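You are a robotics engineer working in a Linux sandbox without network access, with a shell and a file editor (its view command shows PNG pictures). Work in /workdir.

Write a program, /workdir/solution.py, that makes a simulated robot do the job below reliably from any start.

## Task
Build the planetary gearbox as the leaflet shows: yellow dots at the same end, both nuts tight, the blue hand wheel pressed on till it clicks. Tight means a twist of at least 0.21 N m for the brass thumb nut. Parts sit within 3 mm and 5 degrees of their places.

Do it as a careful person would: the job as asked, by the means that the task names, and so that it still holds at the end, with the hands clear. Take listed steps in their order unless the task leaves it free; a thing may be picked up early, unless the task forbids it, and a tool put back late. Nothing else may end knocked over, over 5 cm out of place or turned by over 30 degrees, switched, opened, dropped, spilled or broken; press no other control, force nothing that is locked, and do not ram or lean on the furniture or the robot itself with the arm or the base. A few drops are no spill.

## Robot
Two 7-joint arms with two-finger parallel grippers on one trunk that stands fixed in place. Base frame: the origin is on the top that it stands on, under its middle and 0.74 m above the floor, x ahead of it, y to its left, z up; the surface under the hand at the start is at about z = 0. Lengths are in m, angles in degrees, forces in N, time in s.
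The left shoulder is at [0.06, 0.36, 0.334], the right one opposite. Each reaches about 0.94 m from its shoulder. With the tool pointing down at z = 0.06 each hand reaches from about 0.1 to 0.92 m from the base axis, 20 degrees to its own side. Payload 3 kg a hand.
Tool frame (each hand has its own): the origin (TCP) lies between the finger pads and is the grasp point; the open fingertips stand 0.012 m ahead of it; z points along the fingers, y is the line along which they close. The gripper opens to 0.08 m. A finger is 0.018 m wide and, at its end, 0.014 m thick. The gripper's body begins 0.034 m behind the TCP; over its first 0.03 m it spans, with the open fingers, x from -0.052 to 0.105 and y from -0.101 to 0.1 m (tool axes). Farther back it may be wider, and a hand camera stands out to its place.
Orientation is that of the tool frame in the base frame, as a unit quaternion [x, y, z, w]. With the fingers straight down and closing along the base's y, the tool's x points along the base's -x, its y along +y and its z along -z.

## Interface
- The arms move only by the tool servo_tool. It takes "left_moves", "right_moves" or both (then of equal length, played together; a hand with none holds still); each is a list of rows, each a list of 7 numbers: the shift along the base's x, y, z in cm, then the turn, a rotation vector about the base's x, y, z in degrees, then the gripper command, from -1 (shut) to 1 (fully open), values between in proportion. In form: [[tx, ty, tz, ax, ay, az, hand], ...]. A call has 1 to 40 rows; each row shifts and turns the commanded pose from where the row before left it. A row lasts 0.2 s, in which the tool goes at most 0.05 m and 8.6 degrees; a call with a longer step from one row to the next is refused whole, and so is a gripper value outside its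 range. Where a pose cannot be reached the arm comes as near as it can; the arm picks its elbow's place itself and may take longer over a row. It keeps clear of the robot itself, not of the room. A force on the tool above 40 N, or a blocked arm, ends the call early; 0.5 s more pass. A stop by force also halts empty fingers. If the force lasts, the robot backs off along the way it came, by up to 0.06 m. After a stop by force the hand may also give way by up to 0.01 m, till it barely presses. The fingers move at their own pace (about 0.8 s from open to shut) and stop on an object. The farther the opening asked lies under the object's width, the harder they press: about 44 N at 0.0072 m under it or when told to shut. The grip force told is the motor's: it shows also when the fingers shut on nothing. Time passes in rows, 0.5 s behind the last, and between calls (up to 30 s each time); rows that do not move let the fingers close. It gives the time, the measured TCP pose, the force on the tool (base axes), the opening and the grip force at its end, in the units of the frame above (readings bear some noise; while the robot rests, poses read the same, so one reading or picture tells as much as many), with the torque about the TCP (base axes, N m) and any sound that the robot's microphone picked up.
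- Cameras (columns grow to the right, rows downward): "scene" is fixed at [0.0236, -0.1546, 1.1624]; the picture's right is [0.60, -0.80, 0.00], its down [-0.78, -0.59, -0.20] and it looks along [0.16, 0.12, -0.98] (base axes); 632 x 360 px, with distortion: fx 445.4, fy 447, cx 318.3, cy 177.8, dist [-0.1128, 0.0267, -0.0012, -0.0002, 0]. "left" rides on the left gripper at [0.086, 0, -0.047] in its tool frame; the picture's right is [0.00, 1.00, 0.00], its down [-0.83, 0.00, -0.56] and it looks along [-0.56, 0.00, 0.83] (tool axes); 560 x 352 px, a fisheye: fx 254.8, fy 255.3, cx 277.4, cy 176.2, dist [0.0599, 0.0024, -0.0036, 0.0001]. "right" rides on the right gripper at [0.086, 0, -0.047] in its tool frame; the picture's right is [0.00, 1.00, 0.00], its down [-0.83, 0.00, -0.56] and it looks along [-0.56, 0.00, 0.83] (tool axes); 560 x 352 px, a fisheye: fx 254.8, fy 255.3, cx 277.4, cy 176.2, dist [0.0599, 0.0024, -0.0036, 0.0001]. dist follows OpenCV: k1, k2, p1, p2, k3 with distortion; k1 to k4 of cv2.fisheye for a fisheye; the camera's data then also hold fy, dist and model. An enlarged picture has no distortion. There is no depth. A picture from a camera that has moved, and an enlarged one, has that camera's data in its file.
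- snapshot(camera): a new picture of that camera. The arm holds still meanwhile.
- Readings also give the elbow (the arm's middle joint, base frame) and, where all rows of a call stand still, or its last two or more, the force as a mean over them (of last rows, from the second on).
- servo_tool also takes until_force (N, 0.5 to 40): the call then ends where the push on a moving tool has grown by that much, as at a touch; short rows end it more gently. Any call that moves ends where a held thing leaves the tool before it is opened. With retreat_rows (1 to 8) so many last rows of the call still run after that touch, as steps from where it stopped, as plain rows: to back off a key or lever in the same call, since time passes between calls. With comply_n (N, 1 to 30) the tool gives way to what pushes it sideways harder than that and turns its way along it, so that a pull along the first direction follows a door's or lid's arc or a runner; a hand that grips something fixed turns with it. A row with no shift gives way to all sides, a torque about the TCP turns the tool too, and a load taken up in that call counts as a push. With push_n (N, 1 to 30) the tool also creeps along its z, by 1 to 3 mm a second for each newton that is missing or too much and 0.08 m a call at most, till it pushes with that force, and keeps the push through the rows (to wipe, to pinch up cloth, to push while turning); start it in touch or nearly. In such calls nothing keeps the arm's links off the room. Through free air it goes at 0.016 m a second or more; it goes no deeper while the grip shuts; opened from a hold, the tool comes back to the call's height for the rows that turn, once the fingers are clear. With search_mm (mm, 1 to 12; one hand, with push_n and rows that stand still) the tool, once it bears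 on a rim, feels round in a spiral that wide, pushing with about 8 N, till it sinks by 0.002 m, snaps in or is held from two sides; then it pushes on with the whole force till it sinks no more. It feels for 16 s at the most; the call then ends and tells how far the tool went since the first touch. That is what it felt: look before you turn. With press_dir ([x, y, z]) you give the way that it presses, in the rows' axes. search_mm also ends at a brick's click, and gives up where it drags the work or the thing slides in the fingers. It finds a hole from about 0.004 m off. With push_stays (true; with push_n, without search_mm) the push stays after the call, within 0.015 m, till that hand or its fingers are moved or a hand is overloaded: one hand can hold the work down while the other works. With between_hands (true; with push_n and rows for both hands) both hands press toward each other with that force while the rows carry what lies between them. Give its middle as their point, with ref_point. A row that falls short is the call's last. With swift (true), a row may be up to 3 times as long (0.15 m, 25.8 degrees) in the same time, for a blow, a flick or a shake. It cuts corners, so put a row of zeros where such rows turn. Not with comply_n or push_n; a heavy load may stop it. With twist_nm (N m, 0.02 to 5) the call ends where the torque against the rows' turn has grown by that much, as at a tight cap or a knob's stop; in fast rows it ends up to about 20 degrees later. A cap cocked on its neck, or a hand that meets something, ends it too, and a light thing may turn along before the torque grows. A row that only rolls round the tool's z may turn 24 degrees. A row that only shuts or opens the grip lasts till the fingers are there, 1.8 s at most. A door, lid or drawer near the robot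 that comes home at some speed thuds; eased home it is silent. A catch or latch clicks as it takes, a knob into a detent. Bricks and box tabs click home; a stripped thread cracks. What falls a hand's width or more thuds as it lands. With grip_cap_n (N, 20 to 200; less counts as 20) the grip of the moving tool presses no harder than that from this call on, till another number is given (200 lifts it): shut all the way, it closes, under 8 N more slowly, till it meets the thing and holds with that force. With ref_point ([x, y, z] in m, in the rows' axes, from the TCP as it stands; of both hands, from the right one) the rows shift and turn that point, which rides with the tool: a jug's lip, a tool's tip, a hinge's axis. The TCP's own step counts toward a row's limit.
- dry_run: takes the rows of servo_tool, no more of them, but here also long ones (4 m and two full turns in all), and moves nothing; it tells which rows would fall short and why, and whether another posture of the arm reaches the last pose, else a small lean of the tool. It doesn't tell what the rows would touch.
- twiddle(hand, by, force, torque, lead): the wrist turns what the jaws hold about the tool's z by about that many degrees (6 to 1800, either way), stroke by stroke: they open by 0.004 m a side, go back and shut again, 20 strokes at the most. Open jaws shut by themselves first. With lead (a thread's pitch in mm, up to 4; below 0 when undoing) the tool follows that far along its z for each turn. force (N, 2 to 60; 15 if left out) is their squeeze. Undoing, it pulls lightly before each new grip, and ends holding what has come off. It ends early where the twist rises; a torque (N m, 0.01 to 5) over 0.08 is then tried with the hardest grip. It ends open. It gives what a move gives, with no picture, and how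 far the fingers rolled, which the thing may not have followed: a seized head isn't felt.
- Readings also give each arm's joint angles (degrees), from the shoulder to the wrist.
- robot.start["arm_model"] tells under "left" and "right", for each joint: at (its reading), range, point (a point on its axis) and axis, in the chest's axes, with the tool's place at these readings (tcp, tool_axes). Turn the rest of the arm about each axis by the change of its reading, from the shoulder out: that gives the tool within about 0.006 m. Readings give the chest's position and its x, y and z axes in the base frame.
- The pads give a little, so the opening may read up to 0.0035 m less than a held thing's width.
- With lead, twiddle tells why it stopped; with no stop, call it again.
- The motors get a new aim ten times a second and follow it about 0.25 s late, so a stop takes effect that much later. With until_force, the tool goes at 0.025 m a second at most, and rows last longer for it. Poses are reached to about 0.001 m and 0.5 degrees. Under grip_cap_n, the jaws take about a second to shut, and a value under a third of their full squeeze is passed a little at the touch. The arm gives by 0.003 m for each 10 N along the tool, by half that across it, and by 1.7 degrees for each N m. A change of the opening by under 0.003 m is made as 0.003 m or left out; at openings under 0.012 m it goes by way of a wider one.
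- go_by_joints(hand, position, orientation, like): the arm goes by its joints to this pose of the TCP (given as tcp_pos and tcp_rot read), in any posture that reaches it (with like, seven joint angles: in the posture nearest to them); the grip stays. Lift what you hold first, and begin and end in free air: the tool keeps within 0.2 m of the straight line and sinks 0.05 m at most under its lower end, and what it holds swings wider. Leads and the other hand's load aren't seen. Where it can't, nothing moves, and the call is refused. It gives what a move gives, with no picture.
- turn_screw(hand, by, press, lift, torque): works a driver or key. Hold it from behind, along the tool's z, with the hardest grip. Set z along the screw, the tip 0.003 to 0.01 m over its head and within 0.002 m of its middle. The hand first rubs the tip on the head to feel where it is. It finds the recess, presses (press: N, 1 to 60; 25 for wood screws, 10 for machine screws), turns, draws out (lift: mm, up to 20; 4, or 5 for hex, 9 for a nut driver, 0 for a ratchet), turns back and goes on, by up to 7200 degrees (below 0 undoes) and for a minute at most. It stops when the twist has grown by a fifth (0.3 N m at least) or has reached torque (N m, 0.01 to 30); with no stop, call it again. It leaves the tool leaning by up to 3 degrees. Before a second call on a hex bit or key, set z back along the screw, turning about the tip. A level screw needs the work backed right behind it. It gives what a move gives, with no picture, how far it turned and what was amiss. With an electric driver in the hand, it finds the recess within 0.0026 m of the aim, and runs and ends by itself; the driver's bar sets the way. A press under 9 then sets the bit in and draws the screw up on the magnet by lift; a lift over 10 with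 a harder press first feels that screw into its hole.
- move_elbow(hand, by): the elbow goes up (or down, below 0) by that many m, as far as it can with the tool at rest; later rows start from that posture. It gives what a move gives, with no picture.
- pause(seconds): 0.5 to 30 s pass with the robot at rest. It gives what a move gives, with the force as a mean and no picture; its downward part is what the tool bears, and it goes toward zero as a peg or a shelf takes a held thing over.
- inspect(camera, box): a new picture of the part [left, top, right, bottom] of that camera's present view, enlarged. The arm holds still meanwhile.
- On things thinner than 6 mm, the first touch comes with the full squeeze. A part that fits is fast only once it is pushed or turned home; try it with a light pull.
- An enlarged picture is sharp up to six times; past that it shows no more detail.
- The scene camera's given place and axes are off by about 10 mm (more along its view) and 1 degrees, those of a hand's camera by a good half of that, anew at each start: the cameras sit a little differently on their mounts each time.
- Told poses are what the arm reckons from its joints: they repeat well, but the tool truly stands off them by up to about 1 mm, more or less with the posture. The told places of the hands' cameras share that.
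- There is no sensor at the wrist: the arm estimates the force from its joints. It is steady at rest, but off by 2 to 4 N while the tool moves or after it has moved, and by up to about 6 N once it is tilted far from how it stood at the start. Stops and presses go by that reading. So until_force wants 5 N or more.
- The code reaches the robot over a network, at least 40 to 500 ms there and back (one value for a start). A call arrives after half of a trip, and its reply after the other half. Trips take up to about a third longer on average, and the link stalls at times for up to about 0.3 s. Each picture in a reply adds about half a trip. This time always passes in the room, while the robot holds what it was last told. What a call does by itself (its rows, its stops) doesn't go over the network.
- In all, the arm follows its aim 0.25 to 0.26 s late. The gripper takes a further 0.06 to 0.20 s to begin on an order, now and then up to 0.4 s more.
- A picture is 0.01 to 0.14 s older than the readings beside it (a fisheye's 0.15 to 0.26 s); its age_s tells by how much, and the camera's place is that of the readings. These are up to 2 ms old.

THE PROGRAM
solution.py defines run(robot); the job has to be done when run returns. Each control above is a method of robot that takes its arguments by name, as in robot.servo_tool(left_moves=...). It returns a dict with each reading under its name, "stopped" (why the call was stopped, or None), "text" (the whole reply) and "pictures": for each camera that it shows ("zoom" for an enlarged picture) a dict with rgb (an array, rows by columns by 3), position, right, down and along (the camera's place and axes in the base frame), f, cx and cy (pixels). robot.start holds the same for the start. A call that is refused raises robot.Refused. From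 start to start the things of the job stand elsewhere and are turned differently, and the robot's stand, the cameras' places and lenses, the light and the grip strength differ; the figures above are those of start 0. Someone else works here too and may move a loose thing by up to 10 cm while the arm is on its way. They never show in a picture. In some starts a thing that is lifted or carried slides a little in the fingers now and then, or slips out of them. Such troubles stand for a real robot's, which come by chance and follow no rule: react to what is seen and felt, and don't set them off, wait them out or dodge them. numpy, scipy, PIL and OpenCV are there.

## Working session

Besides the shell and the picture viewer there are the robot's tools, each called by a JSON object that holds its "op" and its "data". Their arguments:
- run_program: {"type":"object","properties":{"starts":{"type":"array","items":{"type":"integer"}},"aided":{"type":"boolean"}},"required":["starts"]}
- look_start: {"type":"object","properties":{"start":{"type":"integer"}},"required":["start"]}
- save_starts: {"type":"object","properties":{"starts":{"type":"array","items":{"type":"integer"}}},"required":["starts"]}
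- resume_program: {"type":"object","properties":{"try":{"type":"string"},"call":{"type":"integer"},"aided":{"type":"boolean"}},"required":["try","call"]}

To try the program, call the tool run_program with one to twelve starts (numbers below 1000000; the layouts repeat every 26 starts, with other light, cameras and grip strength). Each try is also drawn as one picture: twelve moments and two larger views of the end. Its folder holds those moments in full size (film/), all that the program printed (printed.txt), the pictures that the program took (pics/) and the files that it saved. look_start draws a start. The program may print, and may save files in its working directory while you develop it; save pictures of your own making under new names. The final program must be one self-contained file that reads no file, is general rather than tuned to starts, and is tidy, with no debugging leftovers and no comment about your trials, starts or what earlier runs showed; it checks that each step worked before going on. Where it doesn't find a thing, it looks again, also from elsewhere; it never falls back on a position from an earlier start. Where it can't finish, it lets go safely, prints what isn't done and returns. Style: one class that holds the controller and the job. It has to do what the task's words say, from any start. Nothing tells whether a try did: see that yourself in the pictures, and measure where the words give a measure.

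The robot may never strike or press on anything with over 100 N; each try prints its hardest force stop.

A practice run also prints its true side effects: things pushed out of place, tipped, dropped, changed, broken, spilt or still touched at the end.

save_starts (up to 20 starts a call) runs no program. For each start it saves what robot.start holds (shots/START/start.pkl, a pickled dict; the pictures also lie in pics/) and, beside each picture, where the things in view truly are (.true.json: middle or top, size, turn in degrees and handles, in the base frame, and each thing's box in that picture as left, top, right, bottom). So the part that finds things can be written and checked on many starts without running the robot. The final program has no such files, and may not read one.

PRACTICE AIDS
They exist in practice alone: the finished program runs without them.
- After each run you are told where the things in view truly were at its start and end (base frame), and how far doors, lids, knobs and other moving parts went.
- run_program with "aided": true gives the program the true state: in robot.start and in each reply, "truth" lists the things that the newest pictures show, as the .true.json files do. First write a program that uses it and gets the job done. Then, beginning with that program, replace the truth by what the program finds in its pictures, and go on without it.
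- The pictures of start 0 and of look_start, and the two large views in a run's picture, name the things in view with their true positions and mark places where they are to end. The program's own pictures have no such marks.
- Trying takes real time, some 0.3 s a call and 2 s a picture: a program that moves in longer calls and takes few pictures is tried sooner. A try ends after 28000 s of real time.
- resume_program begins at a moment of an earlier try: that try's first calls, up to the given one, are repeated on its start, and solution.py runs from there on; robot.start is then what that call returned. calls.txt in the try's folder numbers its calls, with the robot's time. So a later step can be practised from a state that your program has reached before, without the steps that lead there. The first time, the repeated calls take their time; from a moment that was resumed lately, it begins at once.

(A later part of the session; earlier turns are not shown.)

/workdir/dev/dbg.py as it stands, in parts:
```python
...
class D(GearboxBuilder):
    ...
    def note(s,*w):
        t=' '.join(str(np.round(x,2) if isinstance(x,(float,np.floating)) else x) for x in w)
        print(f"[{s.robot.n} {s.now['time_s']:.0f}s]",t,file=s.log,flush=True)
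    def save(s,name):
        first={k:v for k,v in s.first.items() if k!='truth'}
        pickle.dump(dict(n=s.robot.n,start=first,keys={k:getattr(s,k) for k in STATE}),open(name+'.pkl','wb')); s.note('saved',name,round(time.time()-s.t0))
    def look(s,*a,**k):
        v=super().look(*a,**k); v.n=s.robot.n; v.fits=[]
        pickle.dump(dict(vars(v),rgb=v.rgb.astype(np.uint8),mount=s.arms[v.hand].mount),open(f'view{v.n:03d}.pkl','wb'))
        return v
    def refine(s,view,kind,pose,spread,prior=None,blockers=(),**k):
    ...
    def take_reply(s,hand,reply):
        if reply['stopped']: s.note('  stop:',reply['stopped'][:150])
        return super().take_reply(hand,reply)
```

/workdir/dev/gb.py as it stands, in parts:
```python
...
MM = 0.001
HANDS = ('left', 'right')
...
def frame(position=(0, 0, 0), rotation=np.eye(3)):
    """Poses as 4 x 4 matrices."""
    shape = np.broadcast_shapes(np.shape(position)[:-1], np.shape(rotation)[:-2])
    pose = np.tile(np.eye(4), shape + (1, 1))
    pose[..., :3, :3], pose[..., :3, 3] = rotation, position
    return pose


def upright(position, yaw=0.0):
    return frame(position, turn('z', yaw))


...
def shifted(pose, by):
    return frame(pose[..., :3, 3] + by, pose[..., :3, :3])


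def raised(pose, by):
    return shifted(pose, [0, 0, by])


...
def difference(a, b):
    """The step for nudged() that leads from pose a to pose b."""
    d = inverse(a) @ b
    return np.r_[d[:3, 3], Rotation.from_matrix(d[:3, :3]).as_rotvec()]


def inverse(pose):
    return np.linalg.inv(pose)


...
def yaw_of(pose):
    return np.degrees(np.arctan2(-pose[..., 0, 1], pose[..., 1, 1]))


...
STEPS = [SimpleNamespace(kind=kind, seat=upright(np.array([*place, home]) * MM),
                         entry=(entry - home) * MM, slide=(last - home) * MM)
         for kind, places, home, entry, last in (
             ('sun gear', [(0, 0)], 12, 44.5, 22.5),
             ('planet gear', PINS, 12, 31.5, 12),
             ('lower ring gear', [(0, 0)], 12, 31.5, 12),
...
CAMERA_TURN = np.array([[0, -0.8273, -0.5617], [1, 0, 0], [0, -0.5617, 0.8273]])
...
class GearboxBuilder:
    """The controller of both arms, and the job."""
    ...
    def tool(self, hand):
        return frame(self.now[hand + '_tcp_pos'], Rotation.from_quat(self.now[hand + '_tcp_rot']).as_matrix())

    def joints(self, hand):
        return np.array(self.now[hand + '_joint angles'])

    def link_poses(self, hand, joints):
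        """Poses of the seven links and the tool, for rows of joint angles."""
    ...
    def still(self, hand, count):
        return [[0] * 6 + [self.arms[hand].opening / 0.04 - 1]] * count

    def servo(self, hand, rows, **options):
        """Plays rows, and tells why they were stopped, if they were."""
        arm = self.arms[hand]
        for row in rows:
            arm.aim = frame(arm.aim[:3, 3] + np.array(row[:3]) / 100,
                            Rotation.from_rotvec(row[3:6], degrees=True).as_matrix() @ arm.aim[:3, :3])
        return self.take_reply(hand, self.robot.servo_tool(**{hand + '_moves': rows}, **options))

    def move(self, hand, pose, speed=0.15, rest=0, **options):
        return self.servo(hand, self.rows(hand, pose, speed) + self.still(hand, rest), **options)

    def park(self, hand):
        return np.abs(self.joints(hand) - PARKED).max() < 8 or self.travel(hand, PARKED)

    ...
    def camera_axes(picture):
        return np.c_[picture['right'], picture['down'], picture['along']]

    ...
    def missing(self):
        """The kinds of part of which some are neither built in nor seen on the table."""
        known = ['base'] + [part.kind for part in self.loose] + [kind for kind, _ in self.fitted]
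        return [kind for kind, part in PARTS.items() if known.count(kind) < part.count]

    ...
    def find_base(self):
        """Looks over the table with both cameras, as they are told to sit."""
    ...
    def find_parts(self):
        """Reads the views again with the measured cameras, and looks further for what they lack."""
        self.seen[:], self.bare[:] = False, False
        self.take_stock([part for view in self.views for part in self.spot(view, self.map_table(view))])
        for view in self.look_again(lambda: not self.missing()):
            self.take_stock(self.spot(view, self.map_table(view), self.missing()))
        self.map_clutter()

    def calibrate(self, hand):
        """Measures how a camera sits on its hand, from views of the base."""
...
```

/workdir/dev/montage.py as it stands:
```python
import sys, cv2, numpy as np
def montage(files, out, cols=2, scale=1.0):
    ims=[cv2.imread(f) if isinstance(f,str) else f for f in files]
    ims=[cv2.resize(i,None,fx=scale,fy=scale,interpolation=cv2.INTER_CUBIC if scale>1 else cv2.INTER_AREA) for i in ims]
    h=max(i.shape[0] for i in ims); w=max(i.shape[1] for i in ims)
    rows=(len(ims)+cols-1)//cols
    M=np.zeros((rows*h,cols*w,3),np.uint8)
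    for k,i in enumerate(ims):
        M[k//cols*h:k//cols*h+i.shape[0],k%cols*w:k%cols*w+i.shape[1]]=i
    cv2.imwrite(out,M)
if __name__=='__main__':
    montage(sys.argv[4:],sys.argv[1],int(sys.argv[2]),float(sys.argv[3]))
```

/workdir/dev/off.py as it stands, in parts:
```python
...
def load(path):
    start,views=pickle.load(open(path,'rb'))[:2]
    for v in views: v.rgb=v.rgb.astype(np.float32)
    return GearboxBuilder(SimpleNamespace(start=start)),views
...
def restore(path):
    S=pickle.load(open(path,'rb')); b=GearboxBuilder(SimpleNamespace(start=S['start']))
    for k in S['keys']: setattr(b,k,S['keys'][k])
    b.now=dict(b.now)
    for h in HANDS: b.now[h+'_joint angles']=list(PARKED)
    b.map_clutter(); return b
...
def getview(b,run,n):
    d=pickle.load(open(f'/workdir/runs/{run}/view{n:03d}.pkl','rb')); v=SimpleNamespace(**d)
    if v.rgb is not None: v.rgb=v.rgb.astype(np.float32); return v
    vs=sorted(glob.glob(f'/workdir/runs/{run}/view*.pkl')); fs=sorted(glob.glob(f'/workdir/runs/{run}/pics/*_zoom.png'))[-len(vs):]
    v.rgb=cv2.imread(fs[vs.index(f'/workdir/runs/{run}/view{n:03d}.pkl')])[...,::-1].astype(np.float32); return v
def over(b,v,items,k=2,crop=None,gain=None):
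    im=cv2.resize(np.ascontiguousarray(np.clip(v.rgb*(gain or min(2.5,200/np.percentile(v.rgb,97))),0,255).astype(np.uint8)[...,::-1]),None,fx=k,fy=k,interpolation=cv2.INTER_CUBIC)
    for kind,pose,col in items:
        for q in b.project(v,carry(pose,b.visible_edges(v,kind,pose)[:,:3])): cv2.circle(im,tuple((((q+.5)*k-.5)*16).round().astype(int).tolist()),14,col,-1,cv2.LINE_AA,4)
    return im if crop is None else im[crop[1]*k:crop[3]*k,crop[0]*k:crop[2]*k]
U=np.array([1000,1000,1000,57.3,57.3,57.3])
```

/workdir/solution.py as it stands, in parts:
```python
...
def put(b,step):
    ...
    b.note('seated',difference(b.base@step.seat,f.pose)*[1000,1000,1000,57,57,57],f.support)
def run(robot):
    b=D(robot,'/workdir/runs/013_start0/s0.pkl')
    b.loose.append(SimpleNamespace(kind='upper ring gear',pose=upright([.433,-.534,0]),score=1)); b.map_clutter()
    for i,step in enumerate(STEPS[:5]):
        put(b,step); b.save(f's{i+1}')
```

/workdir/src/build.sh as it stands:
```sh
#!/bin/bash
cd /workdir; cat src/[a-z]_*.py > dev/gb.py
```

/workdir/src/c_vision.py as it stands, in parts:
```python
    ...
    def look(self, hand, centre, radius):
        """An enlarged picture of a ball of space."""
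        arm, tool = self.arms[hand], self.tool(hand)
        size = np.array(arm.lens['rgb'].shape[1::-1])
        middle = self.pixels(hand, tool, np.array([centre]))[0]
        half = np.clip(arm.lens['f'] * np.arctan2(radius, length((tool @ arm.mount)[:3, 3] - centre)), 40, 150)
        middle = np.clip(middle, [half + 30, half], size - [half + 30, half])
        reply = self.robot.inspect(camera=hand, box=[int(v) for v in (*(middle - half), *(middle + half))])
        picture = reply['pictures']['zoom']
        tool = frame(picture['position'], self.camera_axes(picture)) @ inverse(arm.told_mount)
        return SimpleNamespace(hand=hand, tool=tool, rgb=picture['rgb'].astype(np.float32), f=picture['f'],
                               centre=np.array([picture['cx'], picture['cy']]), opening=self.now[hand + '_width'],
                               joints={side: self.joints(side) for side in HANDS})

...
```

View /workdir/dev/m.png

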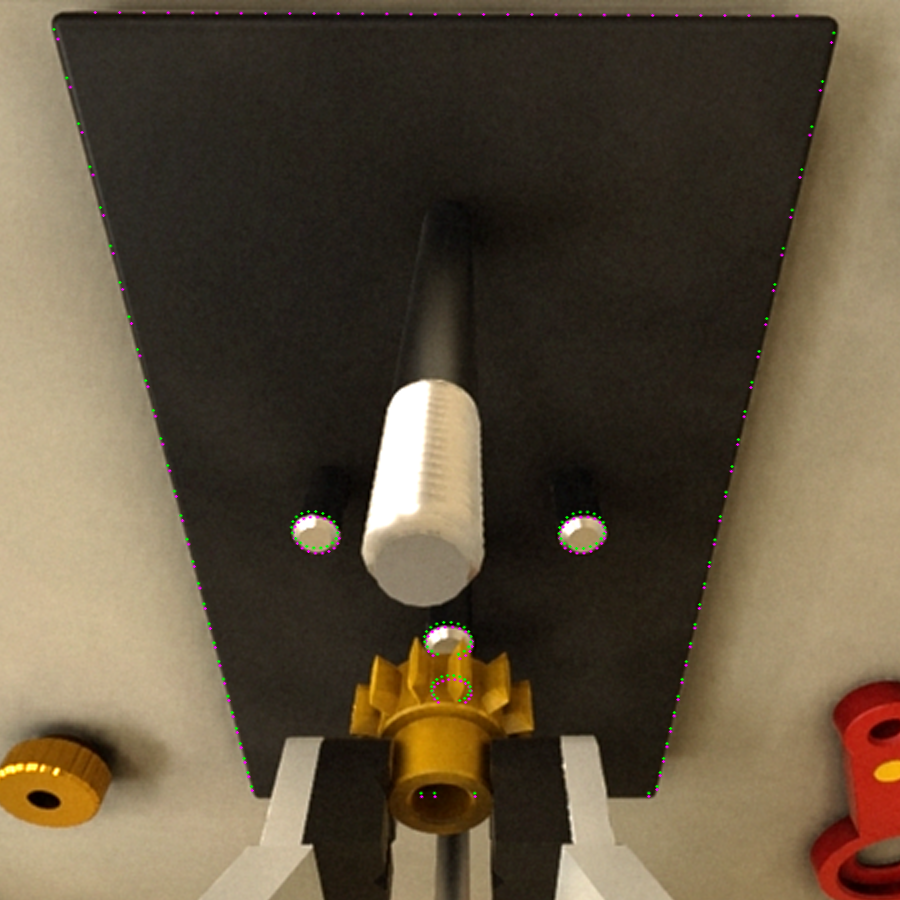

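```bash
cd /workdir; cat > dev/t1.py <<'E'
from off import *
b=restore('runs/013_start0/s0.pkl')
v=getview(b,'015_start0',116); w=getview(b,'015_start0',117); u=getview(b,'015_start0',123); c=getview(b,'015_start0',109)
B=b.refine(w,'base',b.base,(.01,.01,.01,3,3,3),width=2*MM).pose
held=upright(v.tool[:3,3]-[0,0,.0235],yaw_of(B))
for sp in ((.002,.002,.0005,1,1,.01),(.01,.01,.01,.1,.1,.01),(.01,.01,.01,5,5,.01)):
    f=b.refine(v,'sun gear',held,sp); print(difference(held,f.pose)*U,f.support,np.sqrt(np.diag(inverse(f.weight[:5,:5])))*U[:5])
print('tool rel base',(inverse(B)@v.tool)[:3,3]*1000,(inverse(B)@u.tool)[:3,3]*1000)
held=upright(u.tool[:3,3]-[0,0,.0235],yaw_of(B))
g=b.refine(u,'sun gear',held,(.01,.01,.01,5,5,.01)); print(difference(held,g.pose)*U)
B2=b.refine(u,'base',B,(.01,.01,.01,.3,.3,3),width=2*MM).pose; print(difference(B,B2)*U)
p=[p for p in b.loose if p.kind=='sun gear'][0]
h=b.refine(c,'sun gear',p.pose,(.01,.01,.01,.1,.1,.01)); print('table',difference(p.pose,h.pose)*U)
montage([over(b,v,[('base',B,(255,0,255)),('sun gear',f.pose,(0,255,0))],2,(100,40,460,400)),over(b,u,[('base',B2,(255,0,255)),('sun gear',g.pose,(0,255,0))],2,(100,100,460,460))],'dev/m.png',2)
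E
OMP_NUM_THREADS=1 python3 dev/t1.py
```

```text
[ 0.21  0.95  0.08  0.03 -0.2  -0.  ] 0.27421656 [1.37 0.67 0.79 1.96 1.49]
[-0.52  0.82  0.63  0.   -0.    0.  ] 0.24583305 [1.26 0.74 0.7  2.3  1.66]
[-0.17  0.63  0.61 -0.75 -1.27  0.  ] 0.27973652 [1.24 0.68 0.75 1.94 1.37]
tool rel base [ 0.54  0.24 79.26] [ 3.37  0.88 65.97]
[-2.8   0.51  1.93  2.55 -1.3  -0.01]
[-0.86 -0.18  0.49  0.02  0.26 -0.05]
table [ 1.38  0.47  2.2   0.   -0.02  0.  ]
```

View /workdir/dev/m.png

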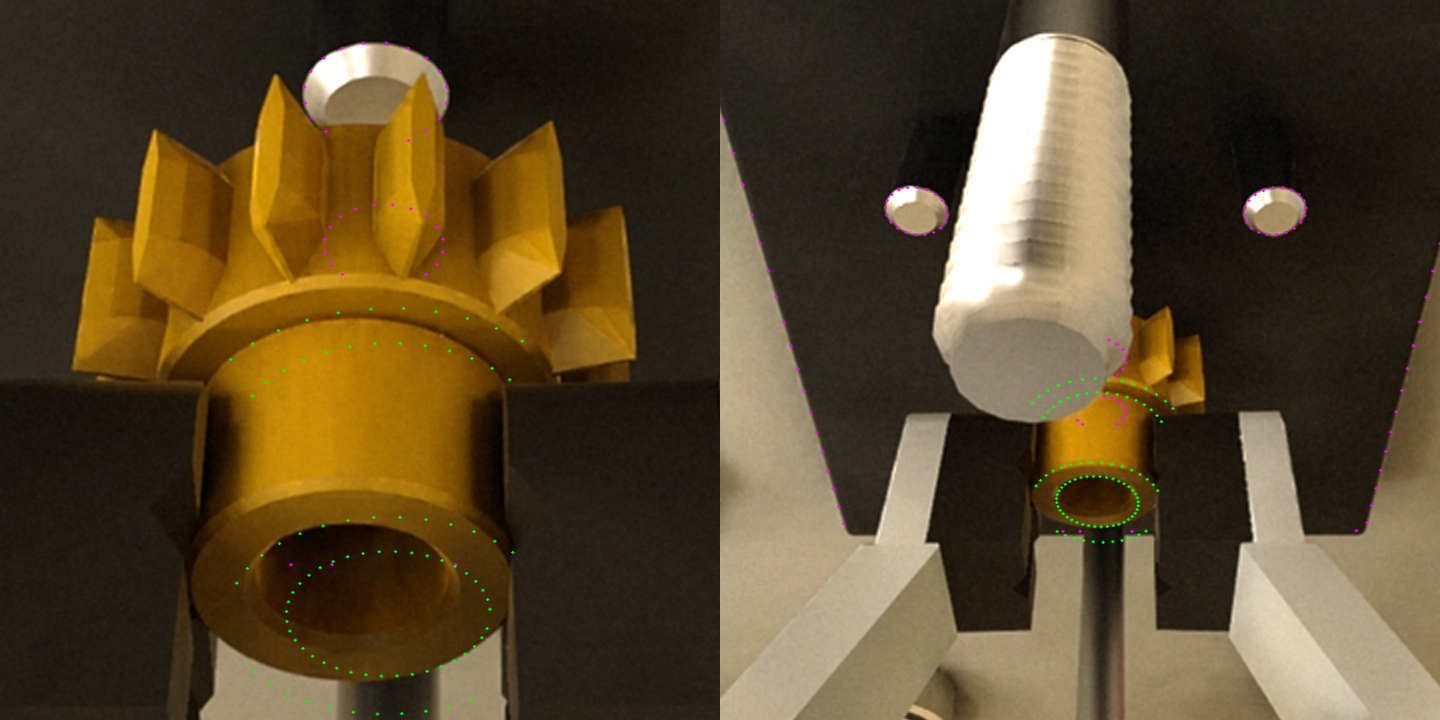

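```bash
cd /workdir; cat > dev/t1.py <<'E'
from off import *
np.set_printoptions(precision=4)
b=restore('runs/013_start0/s0.pkl')
for h in HANDS:
    a=b.arms[h]; L=a.lens; print(inverse(b.tool(h))@frame(L['position'],b.camera_axes(L))); print(a.told_mount[:3], difference(a.told_mount,a.mount)*U)
for n in (109,116,117,123):
    v=getview(b,'015_start0',n); fk=b.link_poses('left',v.joints['left'])[0,7]
    print(n,difference(fk,v.tool)*U, v.tool[:3,2], v.tool[:3,3])
E
OMP_NUM_THREADS=1 python3 dev/t1.py; cat runs/015_start0/calls.txt | tail -22 | tr '\n' ';'
```

```text
[[ 0.0013 -0.8273 -0.5617  0.0866]
 [ 1.      0.0009  0.0009 -0.0009]
 [-0.0002 -0.5617  0.8273 -0.0476]
 [ 0.      0.      0.      1.    ]]
[[ 0.     -0.8273 -0.5617  0.0866]
 [ 1.      0.      0.     -0.0008]
 [ 0.     -0.5617  0.8273 -0.0476]] [  3.475   -0.8736 -10.5694   0.0007   0.3178   0.0256]
[[ 0.0014 -0.8272 -0.5618  0.0864]
 [ 1.      0.0016  0.0003 -0.0009]
 [ 0.0008 -0.5618  0.8273 -0.0474]
 [ 0.      0.      0.      1.    ]]
[[ 0.     -0.8273 -0.5617  0.0864]
 [ 1.      0.      0.     -0.0008]
 [ 0.     -0.5617  0.8273 -0.0474]] [-3.5805  5.1906 11.4573 -0.3695  1.0767  0.0501]
109 [-2.3017  1.3561 -0.301  -0.006  -0.0861 -0.0788] [ 0.0011  0.0015 -1.0001] [ 0.1466 -0.1794  0.0833]
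116 [-2.7251  0.2432 -0.3002  0.0354 -0.088  -0.0714] [-0.0016  0.0026 -1.    ] [ 0.3211 -0.1787  0.0793]
117 [-2.7247  0.2431 -0.4002  0.0354 -0.088  -0.0714] [-0.0016  0.0026 -1.    ] [ 0.3211 -0.1787  0.0794]
123 [-1.9481  0.2625 -0.3669  0.0249 -0.0665 -0.0402] [-0.0018  0.0025 -1.0001] [ 0.3215 -0.1816  0.066 ]
102 170.1 s go_by_joints;103 170.8 s servo_tool;104 170.8 s inspect;105 176.1 s go_by_joints;106 178.5 s go_by_joints;107 180.9 s go_by_joints;108 182.1 s servo_tool;109 182.2 s inspect;110 183.1 s servo_tool;111 184.9 s servo_tool;112 186.1 s servo_tool;113 187.0 s servo_tool;114 188.3 s go_by_joints;115 189.8 s servo_tool;116 189.9 s inspect;117 190.0 s inspect;118 191.1 s servo_tool;119 192.2 s servo_tool;120 193.3 s servo_tool;121 194.3 s servo_tool;122 195.3 s servo_tool;123 195.4 s inspect;
```

```bash
cd /workdir; cat > dev/t1.py <<'E'
from off import *
np.set_printoptions(precision=4)
L=pickle.load(open('runs/010_start0/log.pkl','rb'))
print(type(L),len(L)); e=L[0]; print(type(e), e.keys() if hasattr(e,'keys') else [type(x) for x in e])
E
OMP_NUM_THREADS=1 python3 dev/t1.py | cut -c1-900; cat runs/015_start0/pics/142_zoom.json; cat runs/013_start0/pics/000_left.json
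```

```text
<class 'list'> 31
<class 'dict'> dict_keys(['name', 'hand', 'pic', 'p', 'R', 'q'])
{"position": [0.3272, -0.0924, 0.1271], "right": [0.9969, -0.0786, -0.0018], "down": [-0.0641, -0.8262, 0.5597], "along": [-0.0454, -0.5578, -0.8287], "f": 1150.3, "cx": 320.3, "cy": -139.5, "age_s": 0.256}{"position": [0.3969, -0.0399, 0.4213], "right": [-0.0013, 1.0, 0.0002], "down": [0.8273, 0.0009, 0.5617], "along": [0.5617, 0.0009, -0.8273], "f": 254.8, "cx": 277.4, "cy": 176.2, "fy": 255.3, "dist": [0.0599, 0.0024, -0.0036, 0.0001], "model": "fisheye", "age_s": 0.241}
```

```bash
cd /workdir; cat > dev/t1.py <<'E'
from off import *
np.set_printoptions(precision=4)
b=restore('runs/013_start0/s0.pkl')
L=pickle.load(open('runs/010_start0/log.pkl','rb'))
for e in L[::4]:
    p=e['pic']; T=frame(e['p'],e['R']); C=frame(p['position'],b.camera_axes(p)); M=inverse(T)@C
    print(e['hand'],M[:3,3]*1000,Rotation.from_matrix(CAMERA_TURN.T@M[:3,:3]).as_rotvec(degrees=True).round(2),np.array(e['q']))
E
OMP_NUM_THREADS=1 python3 dev/t1.py | cut -c1-900
```

```text
left [ 85.3623  -0.7564 -47.5677] [-0.12 -0.14 -0.02] [ 32.5  10.3  32.  128.9  -8.   42.7  10.1]
left [ 86.9487  -0.2424 -47.205 ] [-0.04 -0.02  0.01] [ 34.9  19.   25.9 115.9  15.8  48.   79. ]
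left [ 84.6335  -0.2593 -47.6466] [-0.02  0.05  0.01] [ 25.8  15.4  33.7 122.9 -12.   44.8 -53. ]
left [ 84.852   -0.6893 -47.3608] [-0.05  0.12 -0.01] [ 25.9  -3.9  32.  150.9  39.7  19.5 -68.3]
left [ 85.1447  -0.921  -47.9017] [-0.05 -0.07 -0.09] [ 59.4  22.7  22.3 116.2  -9.5  58.3   7.4]
left [ 84.73    -0.8975 -47.6998] [-0.06 -0.01 -0.05] [ 61.   12.4  -2.2 129.9  -6.4  51.9 -16.7]
left [ 85.1013  -0.9181 -47.8976] [-0.1  -0.02 -0.04] [ 87.3  11.9 -45.2 132.4  -1.   51.  -37.5]
left [ 84.653   -1.0735 -47.5037] [-0.06  0.05 -0.04] [ 95.5   2.6  -6.6 152.   67.1   1.  -68.2]
```

```bash
cd /workdir; cat > dev/t1.py <<'E'
from off import *
np.set_printoptions(precision=2)
b=restore('runs/013_start0/s0.pkl')
for f in ('010','006'):
  L=pickle.load(open(f'runs/{f}_start0/log.pkl','rb'))
  for e in L[::3]:
    if not isinstance(e,dict) or 'pic' not in e: continue
    p=e['pic']; T=frame(e['p'],e['R']); C=frame(p['position'],b.camera_axes(p)); N=T@frame([.086,0,-.047],CAMERA_TURN)
    print(e['hand'],T[:3,3]*1000,round(yaw_of(T)),(C-N)[:3,3]*1000,Rotation.from_matrix(C[:3,:3]@N[:3,:3].T).as_rotvec(degrees=True))
for s in range(0,26,2):
    S=pickle.load(open(f'shots/{s}/start.pkl','rb')); b=GearboxBuilder(SimpleNamespace(start=S)); o=[]
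    for h in HANDS:
        p=S['pictures'][h]; M=inverse(b.tool(h))@frame(p['position'],b.camera_axes(p)); o+=[M[:3,3]*1000,Rotation.from_matrix(CAMERA_TURN.T@M[:3,:3]).as_rotvec(degrees=True)]
    print(s,*o)
E
OMP_NUM_THREADS=1 python3 dev/t1.py | cut -c1-900
```

```text
left [ 291.6 -123.9  198.3] -60 [-0.33 -0.93  0.57] [-0.17  0.05 -0.06]
left [ 262.1 -175.8  198.1] 0 [-0.51 -0.81  0.77] [-0.05 -0.04  0.06]
left [ 344.  -214.6  183.1] -60 [-0.52 -1.21  0.5 ] [-0.02 -0.03  0.12]
left [ 352.1 -123.8  198.2] -120 [-0.91 -1.05  0.65] [-0.04 -0.02  0.03]
left [321.4 -29.6 190.8] -90 [-0.69 -0.95  0.73] [-0.05 -0.06  0.1 ]
left [321.4 -29.6 190.8] -90 [-0.69 -1.05  0.73] [-0.05 -0.06  0.1 ]
left [ 190.  -157.8  133.8] -80 [-0.82 -0.84  0.54] [-0.03  0.04  0.08]
left [219.5 112.4 135.8] -80 [-1.15 -0.99  0.57] [-0.15  0.02  0.11]
left [428.7  54.6 170.2] -80 [-0.72 -1.24  0.63] [-0.1   0.02  0.03]
left [147.5 -93.1 160.4] -90 [-1.08 -1.    1.03] [-0.06  0.01  0.07]
left [349.4 -50.7 249.8] 180 [-0.81 -0.65  0.97] [-0.04  0.06  0.07]
right [ 261.1 -176.3  197.9] 0 [-0.01 -1.19  0.57] [0.04 0.05 0.11]
right [ 366.  -175.8  182.8] 0 [-0.14 -0.62 -0.09] [-0.1  -0.09  0.05]
right [ 352.5 -228.2  198.5] 120 [-0.59 -0.73  0.29] [0.08 0.   0.04]
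right [ 299.9 -138.1  183.3] 120 [-0.58 -0.61  0.16] [0.13 0.1  0.13]
right [ 321.7 -322.9  190.8] 90 [-0.32 -0.74  0.53] [ 0.01 -0.06  0.09]
right [ 489.6 -302.2  117.5] 20 [-0.01 -1.08 -0.05] [ 0.05 -0.03  0.06]
right [ 393.5 -547.4  168.2] 20 [-0.23 -0.56  0.24] [ 0.01 -0.03  0.05]
right [ 403.4 -353.1   84.8] 20 [-0.09 -0.5   0.09] [-0.06 -0.03  0.  ]
left [269.1 116.4 119.8] -40 [-0.41 -0.9   0.72] [-0.14  0.03  0.1 ]
0 [ 86.6  -0.9 -47.6] [-0.    0.05 -0.05] [ 86.4  -0.9 -47.4] [-0.01  0.01 -0.09]
2 [ 87.19  -0.14 -47.68] [-0.15 -0.02  0.07] [ 86.7   -0.19 -47.4 ] [-0.01  0.02 -0.03]
4 [ 86.9  -0.5 -47.8] [-0.13  0.02 -0.01] [ 86.6  -0.3 -47.3] [-0.13  0.06 -0.02]
6 [ 85.    -0.36 -47.53] [-0.13 -0.05  0.02] [ 84.7  -0.1 -47.4] [-0.04 -0.02 -0.04]
8 [ 86.8   1.  -47.6] [-0.06 -0.01 -0.1 ] [ 86.61   0.82 -47.35] [-0.01 -0.01 -0.08]
10 [ 86.   -1.1 -47.5] [-0.14  0.06 -0.11] [ 86.    -0.93 -47.2 ] [-0.14 -0.01 -0.07]
12 [ 84.8  -0.6 -47.6] [-0.02 -0.   -0.05] [ 84.79  -0.59 -47.33] [-0.   -0.03 -0.11]
14 [ 84.5  -0.1 -47.7] [-0.02  0.01  0.05] [ 84.6   0.2 -47.2] [-0.02  0.01  0.06]
16 [ 85.2   1.2 -47.7] [-0.1  -0.03 -0.05] [ 85.5    1.13 -47.3 ] [-0.01  0.    0.01]
18 [ 84.7  -0.6 -47.7] [-0.11  0.08 -0.04] [ 84.5    0.27 -47.1 ] [-0.1   0.01  0.04]
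20 [ 84.9  -0.7 -47.7] [0.01 0.04 0.02] [ 84.9   -0.33 -46.9 ] [-0.05 -0.    0.03]
22 [ 85.7    1.2  -47.63] [0.02 0.04 0.08] [ 85.8   1.2 -47.4] [ 0.06 -0.   -0.01]
24 [ 86.8  -0.4 -47.4] [-0.11  0.03  0.07] [ 86.41  -0.5  -47.37] [-0.08  0.03  0.03]
```

```bash
cd /workdir; python3 - <<'E'
s=open('/workdir/src/c_vision.py').read()
s=s.replace("""        reply = self.robot.inspect(camera=hand, box=[int(v) for v in (*(middle - half), *(middle + half))])
        picture = reply['pictures']['zoom']
        tool = frame(picture['position'], self.camera_axes(picture)) @ inverse(arm.told_mount)
""","""        self.now = self.robot.inspect(camera=hand, box=[int(v) for v in (*(middle - half), *(middle + half))])
        picture = self.now['pictures']['zoom']
        tool = frame(self.tool(hand)[:3, 3], self.camera_axes(picture) @ CAMERA_TURN.T)
""")
open('/workdir/src/c_vision.py','w').write(s)
s=open('/workdir/solution.py').read()
a=s.index("def run(robot)")
s=s[:a]+'''def run(robot):
    b=D(robot)
    b.park('right'); b.park('left')
    b.find_base()
    for hand in ('right','left'):
        b.calibrate(hand); b.note('base',b.base[:3,3]*1000,yaw_of(b.base))
    b.find_parts(); b.note(b.missing(),b.wall_y)
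    b.save('s0')
    for i,step in enumerate(STEPS[:7]):
        put(b,step); b.save(f's{i+1}')
'''
open('/workdir/solution.py','w').write(s)
E
sed -i "s/reply\['stopped'\]\[:150\]/reply['stopped'][:95]/" dev/dbg.py; bash src/build.sh
```

```text
(no output)
```

{"op": "run_program", "data": {"starts": [0], "aided": true}}

```text
start 0: the program crashed; ended at 10 s after 6 calls; force stops 0; side effects: none; picture: runs/016_start0/film.png
truly, at the start (base frame, m): gearbox base middle [0.322, -0.176, 0.049], turned -95.0 degrees; sun gear middle [0.148, -0.177, 0.01], turned -163.0 degrees; planet gear middle [0.146, -0.106, 0.01], turned 93.0 degrees; planet gear middle [0.082, 0.112, 0.01], turned 41.0 degrees; planet gear middle [0.113, 0.231, 0.01], turned -78.0 degrees; planet gear middle [0.236, 0.016, 0.01], turned 73.0 degrees; planet gear middle [0.205, 0.101, 0.01], turned -20.0 degrees; planet gear middle [0.285, 0.104, 0.01], turned -113.0 degrees; lower ring gear middle [0.429, 0.053, 0.032], turned -1.0 degrees; upper ring gear middle [0.434, -0.533, 0.027], turned 29.0 degrees; pin bridge middle [0.443, -0.113, 0.013], turned -86.0 degrees; bearing bridge middle [0.447, -0.318, 0.004], turned 105.0 degrees; spacer sleeve middle [0.182, -0.552, 0.013], turned -77.0 degrees; spacer sleeve middle [0.361, -0.369, 0.013], turned 50.0 degrees; spacer sleeve middle [0.203, -0.507, 0.013], turned -124.0 degrees; spacer sleeve middle [0.147, -0.253, 0.013], turned -114.0 degrees
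truly, at the end (base frame, m): gearbox base middle [0.322, -0.176, 0.049], turned -95.0 degrees; sun gear middle [0.148, -0.177, 0.01], turned -163.0 degrees; planet gear middle [0.146, -0.106, 0.01], turned 93.0 degrees; planet gear middle [0.082, 0.112, 0.01], turned 41.0 degrees; planet gear middle [0.113, 0.231, 0.01], turned -78.0 degrees; planet gear middle [0.236, 0.016, 0.01], turned 73.0 degrees; planet gear middle [0.205, 0.101, 0.01], turned -20.0 degrees; planet gear middle [0.285, 0.104, 0.01], turned -113.0 degrees; lower ring gear middle [0.429, 0.053, 0.032], turned -1.0 degrees; upper ring gear middle [0.434, -0.533, 0.027], turned 29.0 degrees; pin bridge middle [0.443, -0.113, 0.013], turned -86.0 degrees; bearing bridge middle [0.447, -0.318, 0.004], turned 105.0 degrees; spacer sleeve middle [0.361, -0.369, 0.013], turned 50.0 degrees; spacer sleeve middle [0.203, -0.507, 0.013], turned -124.0 degrees; spacer sleeve middle [0.147, -0.253, 0.013], turned -114.0 degrees; ball bearing middle [0.245, -0.358, 0.006], turned -93.0 degrees
Traceback (most recent call last):
  File "solution.py", line 31, in run
    b.find_base()
    ~~~~~~~~~~~^^
  File "/workdir/dev/gb.py", line 986, in find_base
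    view = self.wide_view([hand], place) if place[1] > self.wall_y - 0.03 else None
           ~~~~~~~~~~~~~~^^^^^^^^^^^^^^^
  File "/workdir/dev/gb.py", line 949, in wide_view
    return self.look(hand, point, 0.61 * distance)
           ~~~~~~~~~^^^^^^^^^^^^^^^^^^^^^^^^^^^^^^
  File "/workdir/dev/dbg.py", line 30, in look
    v=super().look(*a,**k); v.n=s.robot.n; v.fits=[]
  File "/workdir/dev/gb.py", line 635, in look
    tool = frame(self.tool(hand)[:3, 3], self.camera_axes(picture) @ CAMERA_TURN.T)
                 ~~~~~~~~~^^^^^^
  File "/workdir/dev/gb.py", line 331, in tool
    return frame(self.now[hand + '_tcp_pos'], Rotation.from_quat(self.now[hand + '_tcp_rot']).as_matrix())
                 ~~~~~~~~^^^^^^^^^^^^^^^^^^^
KeyError: 'left_tcp_pos'
```

```bash
cd /workdir; d=$(ls -d runs/*_start0 | tail -1); echo $d; grep -v stop: $d/log.txt; tail -1 $d/calls.txt
```

```text
runs/016_start0
6 10.4 s inspect
```

```bash
cd /workdir; python3 - <<'E'
s=open('/workdir/src/c_vision.py').read()
s=s.replace("self.now = self.robot.inspect(","reply = self.robot.inspect(").replace("picture = self.now['pictures']['zoom']","picture = reply['pictures']['zoom']")
open('/workdir/src/c_vision.py','w').write(s)
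E
bash src/build.sh
```

```text
(no output)
```

{"op": "run_program", "data": {"starts": [0], "aided": true}}

```text
start 0: the program crashed; ended at 138 s after 84 calls; force stops 0; side effects: pg sun is still touched; picture: runs/017_start0/film.png
truly, at the start (base frame, m): gearbox base middle [0.322, -0.176, 0.049], turned -95.0 degrees; sun gear middle [0.148, -0.177, 0.01], turned -163.0 degrees; planet gear middle [0.146, -0.106, 0.01], turned 93.0 degrees; planet gear middle [0.082, 0.112, 0.01], turned 41.0 degrees; planet gear middle [0.113, 0.231, 0.01], turned -78.0 degrees; planet gear middle [0.236, 0.016, 0.01], turned 73.0 degrees; planet gear middle [0.205, 0.101, 0.01], turned -20.0 degrees; planet gear middle [0.285, 0.104, 0.01], turned -113.0 degrees; lower ring gear middle [0.429, 0.053, 0.032], turned -1.0 degrees; upper ring gear middle [0.434, -0.533, 0.027], turned 29.0 degrees; pin bridge middle [0.443, -0.113, 0.013], turned -86.0 degrees; bearing bridge middle [0.447, -0.318, 0.004], turned 105.0 degrees; spacer sleeve middle [0.182, -0.552, 0.013], turned -77.0 degrees; spacer sleeve middle [0.361, -0.369, 0.013], turned 50.0 degrees; spacer sleeve middle [0.203, -0.507, 0.013], turned -124.0 degrees; spacer sleeve middle [0.147, -0.253, 0.013], turned -114.0 degrees
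truly, at the end (base frame, m): gearbox base middle [0.322, -0.176, 0.049], turned -95.0 degrees; sun gear middle [0.322, -0.176, 0.052], turned -123.0 degrees; planet gear middle [0.146, -0.106, 0.01], turned 93.0 degrees; planet gear middle [0.082, 0.112, 0.01], turned 41.0 degrees; planet gear middle [0.113, 0.231, 0.01], turned -78.0 degrees; planet gear middle [0.236, 0.016, 0.01], turned 73.0 degrees; planet gear middle [0.205, 0.101, 0.01], turned -20.0 degrees; planet gear middle [0.285, 0.104, 0.01], turned -113.0 degrees; lower ring gear middle [0.429, 0.053, 0.032], turned -1.0 degrees; upper ring gear middle [0.434, -0.533, 0.027], turned 29.0 degrees; pin bridge middle [0.443, -0.113, 0.013], turned -86.0 degrees; bearing bridge middle [0.447, -0.318, 0.004], turned 105.0 degrees; spacer sleeve middle [0.361, -0.369, 0.013], turned 50.0 degrees; spacer sleeve middle [0.203, -0.507, 0.013], turned -124.0 degrees; spacer sleeve middle [0.147, -0.253, 0.013], turned -114.0 degrees; ball bearing middle [0.245, -0.358, 0.006], turned -93.0 degrees
Traceback (most recent call last):
  File "solution.py", line 37, in run
    put(b,step); b.save(f's{i+1}')
    ~~~^^^^^^^^
  File "solution.py", line 21, in put
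    b.look(hand,b.base[:3,3]+[0,0,.03],.07); raise Stuck('jam')
                                             ^^^^^^^^^^^^^^^^^^
RuntimeError: jam
```

```bash
cd /workdir; d=$(ls -d runs/*_start0 | tail -1); echo $d; grep -v stop: $d/log.txt; tail -1 $d/calls.txt
```

```text
runs/017_start0
[49 74s] calib right 5 [ -2.5   4.3  10.2 -12.1  17.3   4.9  -4.6   2.8   1.2   2.2   1.9 -15.2] 7.2
[49 74s] base [ 321.63 -176.34    0.  ] -94.73
[67 108s] calib left 5 [  4.1   0.1 -11.1   0.7   6.3   0.1   0.1  -0.5   0.7  -2.   -0.7   2.4] 4.3
[67 108s] base [ 321.14 -176.43    0.  ] -94.6
[67 108s] [] -0.72
[67 108s] saved s0 110
[67 108s] PLAN sun gear left 0 180.0 315.0 2.7 1.36
[70 124s] close sun gear [-0.17 -0.44  0.05] 0.73
[72 127s] at grip [ 0.31 -0.   -0.15]
[73 128s] gripped 14.1 43.6 [0.9, 1.5, -0.5]
[77 132s] in hand [ 0.3  -0.5  -0.24 -0.1  -0.11  0.  ] 0.72
[78 132s] base [-0.41 -0.16  0.67 -0.07  0.07  0.05] 0.76
[79 133s] above [ 0.57 -0.19 36.44] [0.8, -0.2, 0.5]
[80 135s] down [ 0.07 -0.89 30.04] [0.8, -0.1, 1.2] [-0.08, 0.1, 0.25]
[81 136s] down [-0.13 -0.49 29.94] [-1.6, 0.4, 0.8] [-0.28, -0.13, 0.02]
[82 137s] down [-0.03 -0.69 29.94] [-0.5, -0.3, 1.8] [-0.11, -0.12, 0.07]
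[83 138s] down [-0.23 -0.89 29.74] [0.2, 0.5, 0.9] [-0.09, 0.01, -0.08]
84 137.9 s inspect
```

```bash
cd /workdir; cp solution.py dev/exp_put.py; cat > solution.py <<'E'
import sys; sys.path.insert(0,'/workdir/dev')
from dbg import *
def run(robot):
    b=D(robot,'/workdir/runs/017_start0/s0.pkl'); hand='left'; arm=b.arms[hand]
    arm.aim=b.tool(hand); arm.opening=0; T0=b.tool(hand); goal=shifted(T0,-np.array([.57,-.19,36.44])*MM)
    def rep(n): b.note(n,(b.tool(hand)-goal)[:3,3]*1000,b.now[hand+'_force'],b.now.get(hand+'_mean force'),b.now[hand+'_wrist_torque'])
    for z in (34,33,32,31,30,29,28,27,26,24,20):
        b.move(hand,raised(goal,z*MM),0.02,rest=3); rep(z)
        if b.now[hand+'_force'][2]>14: break
    b.look(hand,b.base[:3,3]+[0,0,.05],.025)
    b.move(hand,raised(goal,36*MM),rest=1); rep('up')
    b.move(hand,raised(goal,10*MM),.02,until_force=12); rep('12N'); b.note(b.now['text'][:900])
    b.move(hand,raised(goal,36*MM),rest=1); rep('up')
    b.move(hand,raised(goal,10*MM),.01,comply_n=2,until_force=12); rep('comply'); b.note(b.now['text'][:300])
    arm.aim=b.tool(hand)
    b.move(hand,raised(goal,34*MM),rest=1); rep('up')
    b.servo(hand,b.still(hand,8),push_n=6,comply_n=2); rep('push'); b.note(b.now['text'][:300])
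E
```

```text
(no output)
```

{"op": "resume_program", "data": {"try": "017_start0", "call": 79}}

```text
start 0: the program ran to its end; ended at 160 s after 18 calls; force stops 0; side effects: pg sun is still touched; picture: runs/018_start0/film.png
truly, at the start (base frame, m): gearbox base middle [0.322, -0.176, 0.049], turned -95.0 degrees; sun gear middle [0.148, -0.177, 0.01], turned -163.0 degrees; planet gear middle [0.146, -0.106, 0.01], turned 93.0 degrees; planet gear middle [0.082, 0.112, 0.01], turned 41.0 degrees; planet gear middle [0.113, 0.231, 0.01], turned -78.0 degrees; planet gear middle [0.236, 0.016, 0.01], turned 73.0 degrees; planet gear middle [0.205, 0.101, 0.01], turned -20.0 degrees; planet gear middle [0.285, 0.104, 0.01], turned -113.0 degrees; lower ring gear middle [0.429, 0.053, 0.032], turned -1.0 degrees; upper ring gear middle [0.434, -0.533, 0.027], turned 29.0 degrees; pin bridge middle [0.443, -0.113, 0.013], turned -86.0 degrees; bearing bridge middle [0.447, -0.318, 0.004], turned 105.0 degrees; spacer sleeve middle [0.182, -0.552, 0.013], turned -77.0 degrees; spacer sleeve middle [0.361, -0.369, 0.013], turned 50.0 degrees; spacer sleeve middle [0.203, -0.507, 0.013], turned -124.0 degrees; spacer sleeve middle [0.147, -0.253, 0.013], turned -114.0 degrees
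truly, at the end (base frame, m): gearbox base middle [0.322, -0.175, 0.049], turned -95.0 degrees; sun gear middle [0.322, -0.175, 0.045], turned -123.0 degrees; planet gear middle [0.146, -0.106, 0.01], turned 93.0 degrees; planet gear middle [0.082, 0.112, 0.01], turned 41.0 degrees; planet gear middle [0.113, 0.231, 0.01], turned -78.0 degrees; planet gear middle [0.236, 0.016, 0.01], turned 73.0 degrees; planet gear middle [0.205, 0.101, 0.01], turned -20.0 degrees; planet gear middle [0.285, 0.104, 0.01], turned -113.0 degrees; lower ring gear middle [0.429, 0.053, 0.032], turned -1.0 degrees; upper ring gear middle [0.434, -0.533, 0.027], turned 29.0 degrees; pin bridge middle [0.443, -0.113, 0.013], turned -86.0 degrees; bearing bridge middle [0.447, -0.318, 0.004], turned 105.0 degrees; spacer sleeve middle [0.361, -0.369, 0.013], turned 50.0 degrees; spacer sleeve middle [0.203, -0.507, 0.013], turned -124.0 degrees; spacer sleeve middle [0.147, -0.253, 0.013], turned -114.0 degrees; ball bearing middle [0.245, -0.358, 0.006], turned -93.0 degrees
```

```bash
cd /workdir; d=$(ls -d runs/*_start0 | tail -1); echo $d; grep -v stop: $d/log.txt; tail -1 $d/calls.txt; python3 dev/montage.py dev/m.png 3 1 runs/017_start0/fit07[78].jpg $d/pics/*zoom.png
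```

```text
runs/018_start0
[68 136s] 34 [-0.73  0.21 34.34] [0.4, 0.2, -0.3] [0.44, 0.24, -0.26] [-0.1, 0.02, 0.19]
[69 137s] 33 [-0.53  0.11 33.44] [-0.2, 0.2, -0.3] [-0.2, 0.17, -0.38] [-0.06, -0.07, 0.2]
[70 139s] 32 [-0.73  0.11 32.44] [0.1, 0.1, -0.5] [0.06, 0.09, -0.49] [-0.04, -0.05, 0.15]
[71 140s] 31 [-0.73  0.21 31.34] [0.5, -0.1, 0.2] [0.4, 0.01, 0.17] [0.0, -0.06, 0.17]
[72 141s] 30 [-0.63  0.11 30.54] [0.4, -1.4, 0.4] [0.42, -1.19, 0.38] [0.07, -0.06, 0.21]
[73 143s] 29 [-0.33 -0.19 30.14] [0.5, -1.6, 2.6] [0.14, -1.5, 2.46] [0.01, 0.0, 0.2]
[74 144s] 28 [-0.43 -0.69 28.24] [0.4, -2.4, -0.1] [0.53, -2.44, 0.24] [-0.07, 0.04, 0.12]
[75 145s] 27 [-0.43 -0.59 28.04] [0.0, -4.4, 1.0] [0.07, -4.34, 1.03] [-0.16, 0.01, 0.11]
[76 147s] 26 [-0.53 -0.69 26.84] [0.0, -4.3, 1.8] [0.0, -4.2, 1.81] [-0.19, -0.02, 0.1]
[77 148s] 24 [-0.43 -0.79 25.44] [0.1, -4.2, 1.5] [-0.06, -4.23, 1.52] [-0.19, -0.03, 0.09]
[78 149s] 20 [-0.53 -0.59 20.94] [-0.2, -2.2, 1.2] [-0.08, -2.09, 1.26] [-0.31, 0.0, 0.11]
[80 150s] up [-0.43  0.41 35.84] [-0.3, 1.3, 0.3] None [-0.26, -0.07, 0.07]
[81 152s] 12N [-0.43 -0.49 11.14] [0.5, -3.3, 2.3] None [-0.01, 0.04, 0.22]
[81 152s] time_s: 152.4
left_tcp_pos: [0.3212, -0.176, 0.0474]
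left_tcp_rot: [0.938, 0.345, 0.004, 0.001]
left_force: [0.5, -3.3, 2.3]
left_wrist_torque: [-0.01, 0.04, 0.22]
left_width: 0.0141
left_grasp_force: 44.6
left_joint angles: [56.5, 34.8, 7.2, 115.9, -9.2, 29.8, -69.2]
left_elbow: [0.188, 0.1481, 0.547]
right_tcp_pos: [0.4116, -0.3598, 0.7907]
right_tcp_rot: [-0.243, 0.908, -0.089, 0.33]
right_force: [-1.6, 0.3, 0.5]
right_wrist_torque: [0.03, -0.06, 0.07]
right_width: 0.0802
right_grasp_force: 0.1
right_joint angles: [0.1, -40.0, 0.0, 99.9, -0.2, 80.1, -29.9]
right_elbow: [-0.08, -0.36, 0.629]
left joints allow a turn about the tool's z of: [170.0, -220.0]
chest position: [-0.0, 0.0002, 0.3341]
chest axes: [[1.0, 0.0, 0.0], [0.0, 1.0, 0.0], [0.0, 0.0, 1.0]]
[82 153s] up [-0.13  0.51 36.24] [0.9, 1.2, -1.3] None [-0.12, 0.05, -0.02]
[83 156s] comply [-0.33 -0.39  9.84] [1.0, 0.7, 0.2] None [-0.05, 0.01, 0.21]
[83 156s] time_s: 156.5
left_tcp_pos: [0.3213, -0.1759, 0.0461]
left_tcp_rot: [0.932, 0.362, 0.003, -0.004]
left_force: [1.0, 0.7, 0.2]
left_wrist_torque: [-0.05, 0.01, 0.21]
left_width: 0.0141
left_grasp_force: 43.6
left_joint angles: [57.8, 35.0, 6.0, 115.5, -7.5, 30.3, -68.4]
left_elbow: [0.1851, 0.1452, 0
[84 158s] up [ 0.07  0.61 34.54] [0.0, 0.3, 0.4] None [-0.01, -0.2, -0.03]
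[85 160s] push [-0.13  0.41 22.74] [0.9, 0.3, 0.2] [-0.2, -0.74, 1.24] [-0.1, 0.02, 0.2]
[85 160s] time_s: 159.6
left_tcp_pos: [0.3215, -0.1751, 0.059]
left_tcp_rot: [0.938, 0.347, -0.002, -0.001]
left_force: [0.9, 0.3, 0.2]
left_mean force: [-0.2, -0.74, 1.24]
left_wrist_torque: [-0.1, 0.02, 0.2]
left_width: 0.0141
left_grasp_force: 44.2
left_joint angles: [56.4, 33.2, 7.3, 116.2, -7.4, 31.1, -7
97 159.6 s servo_tool
```

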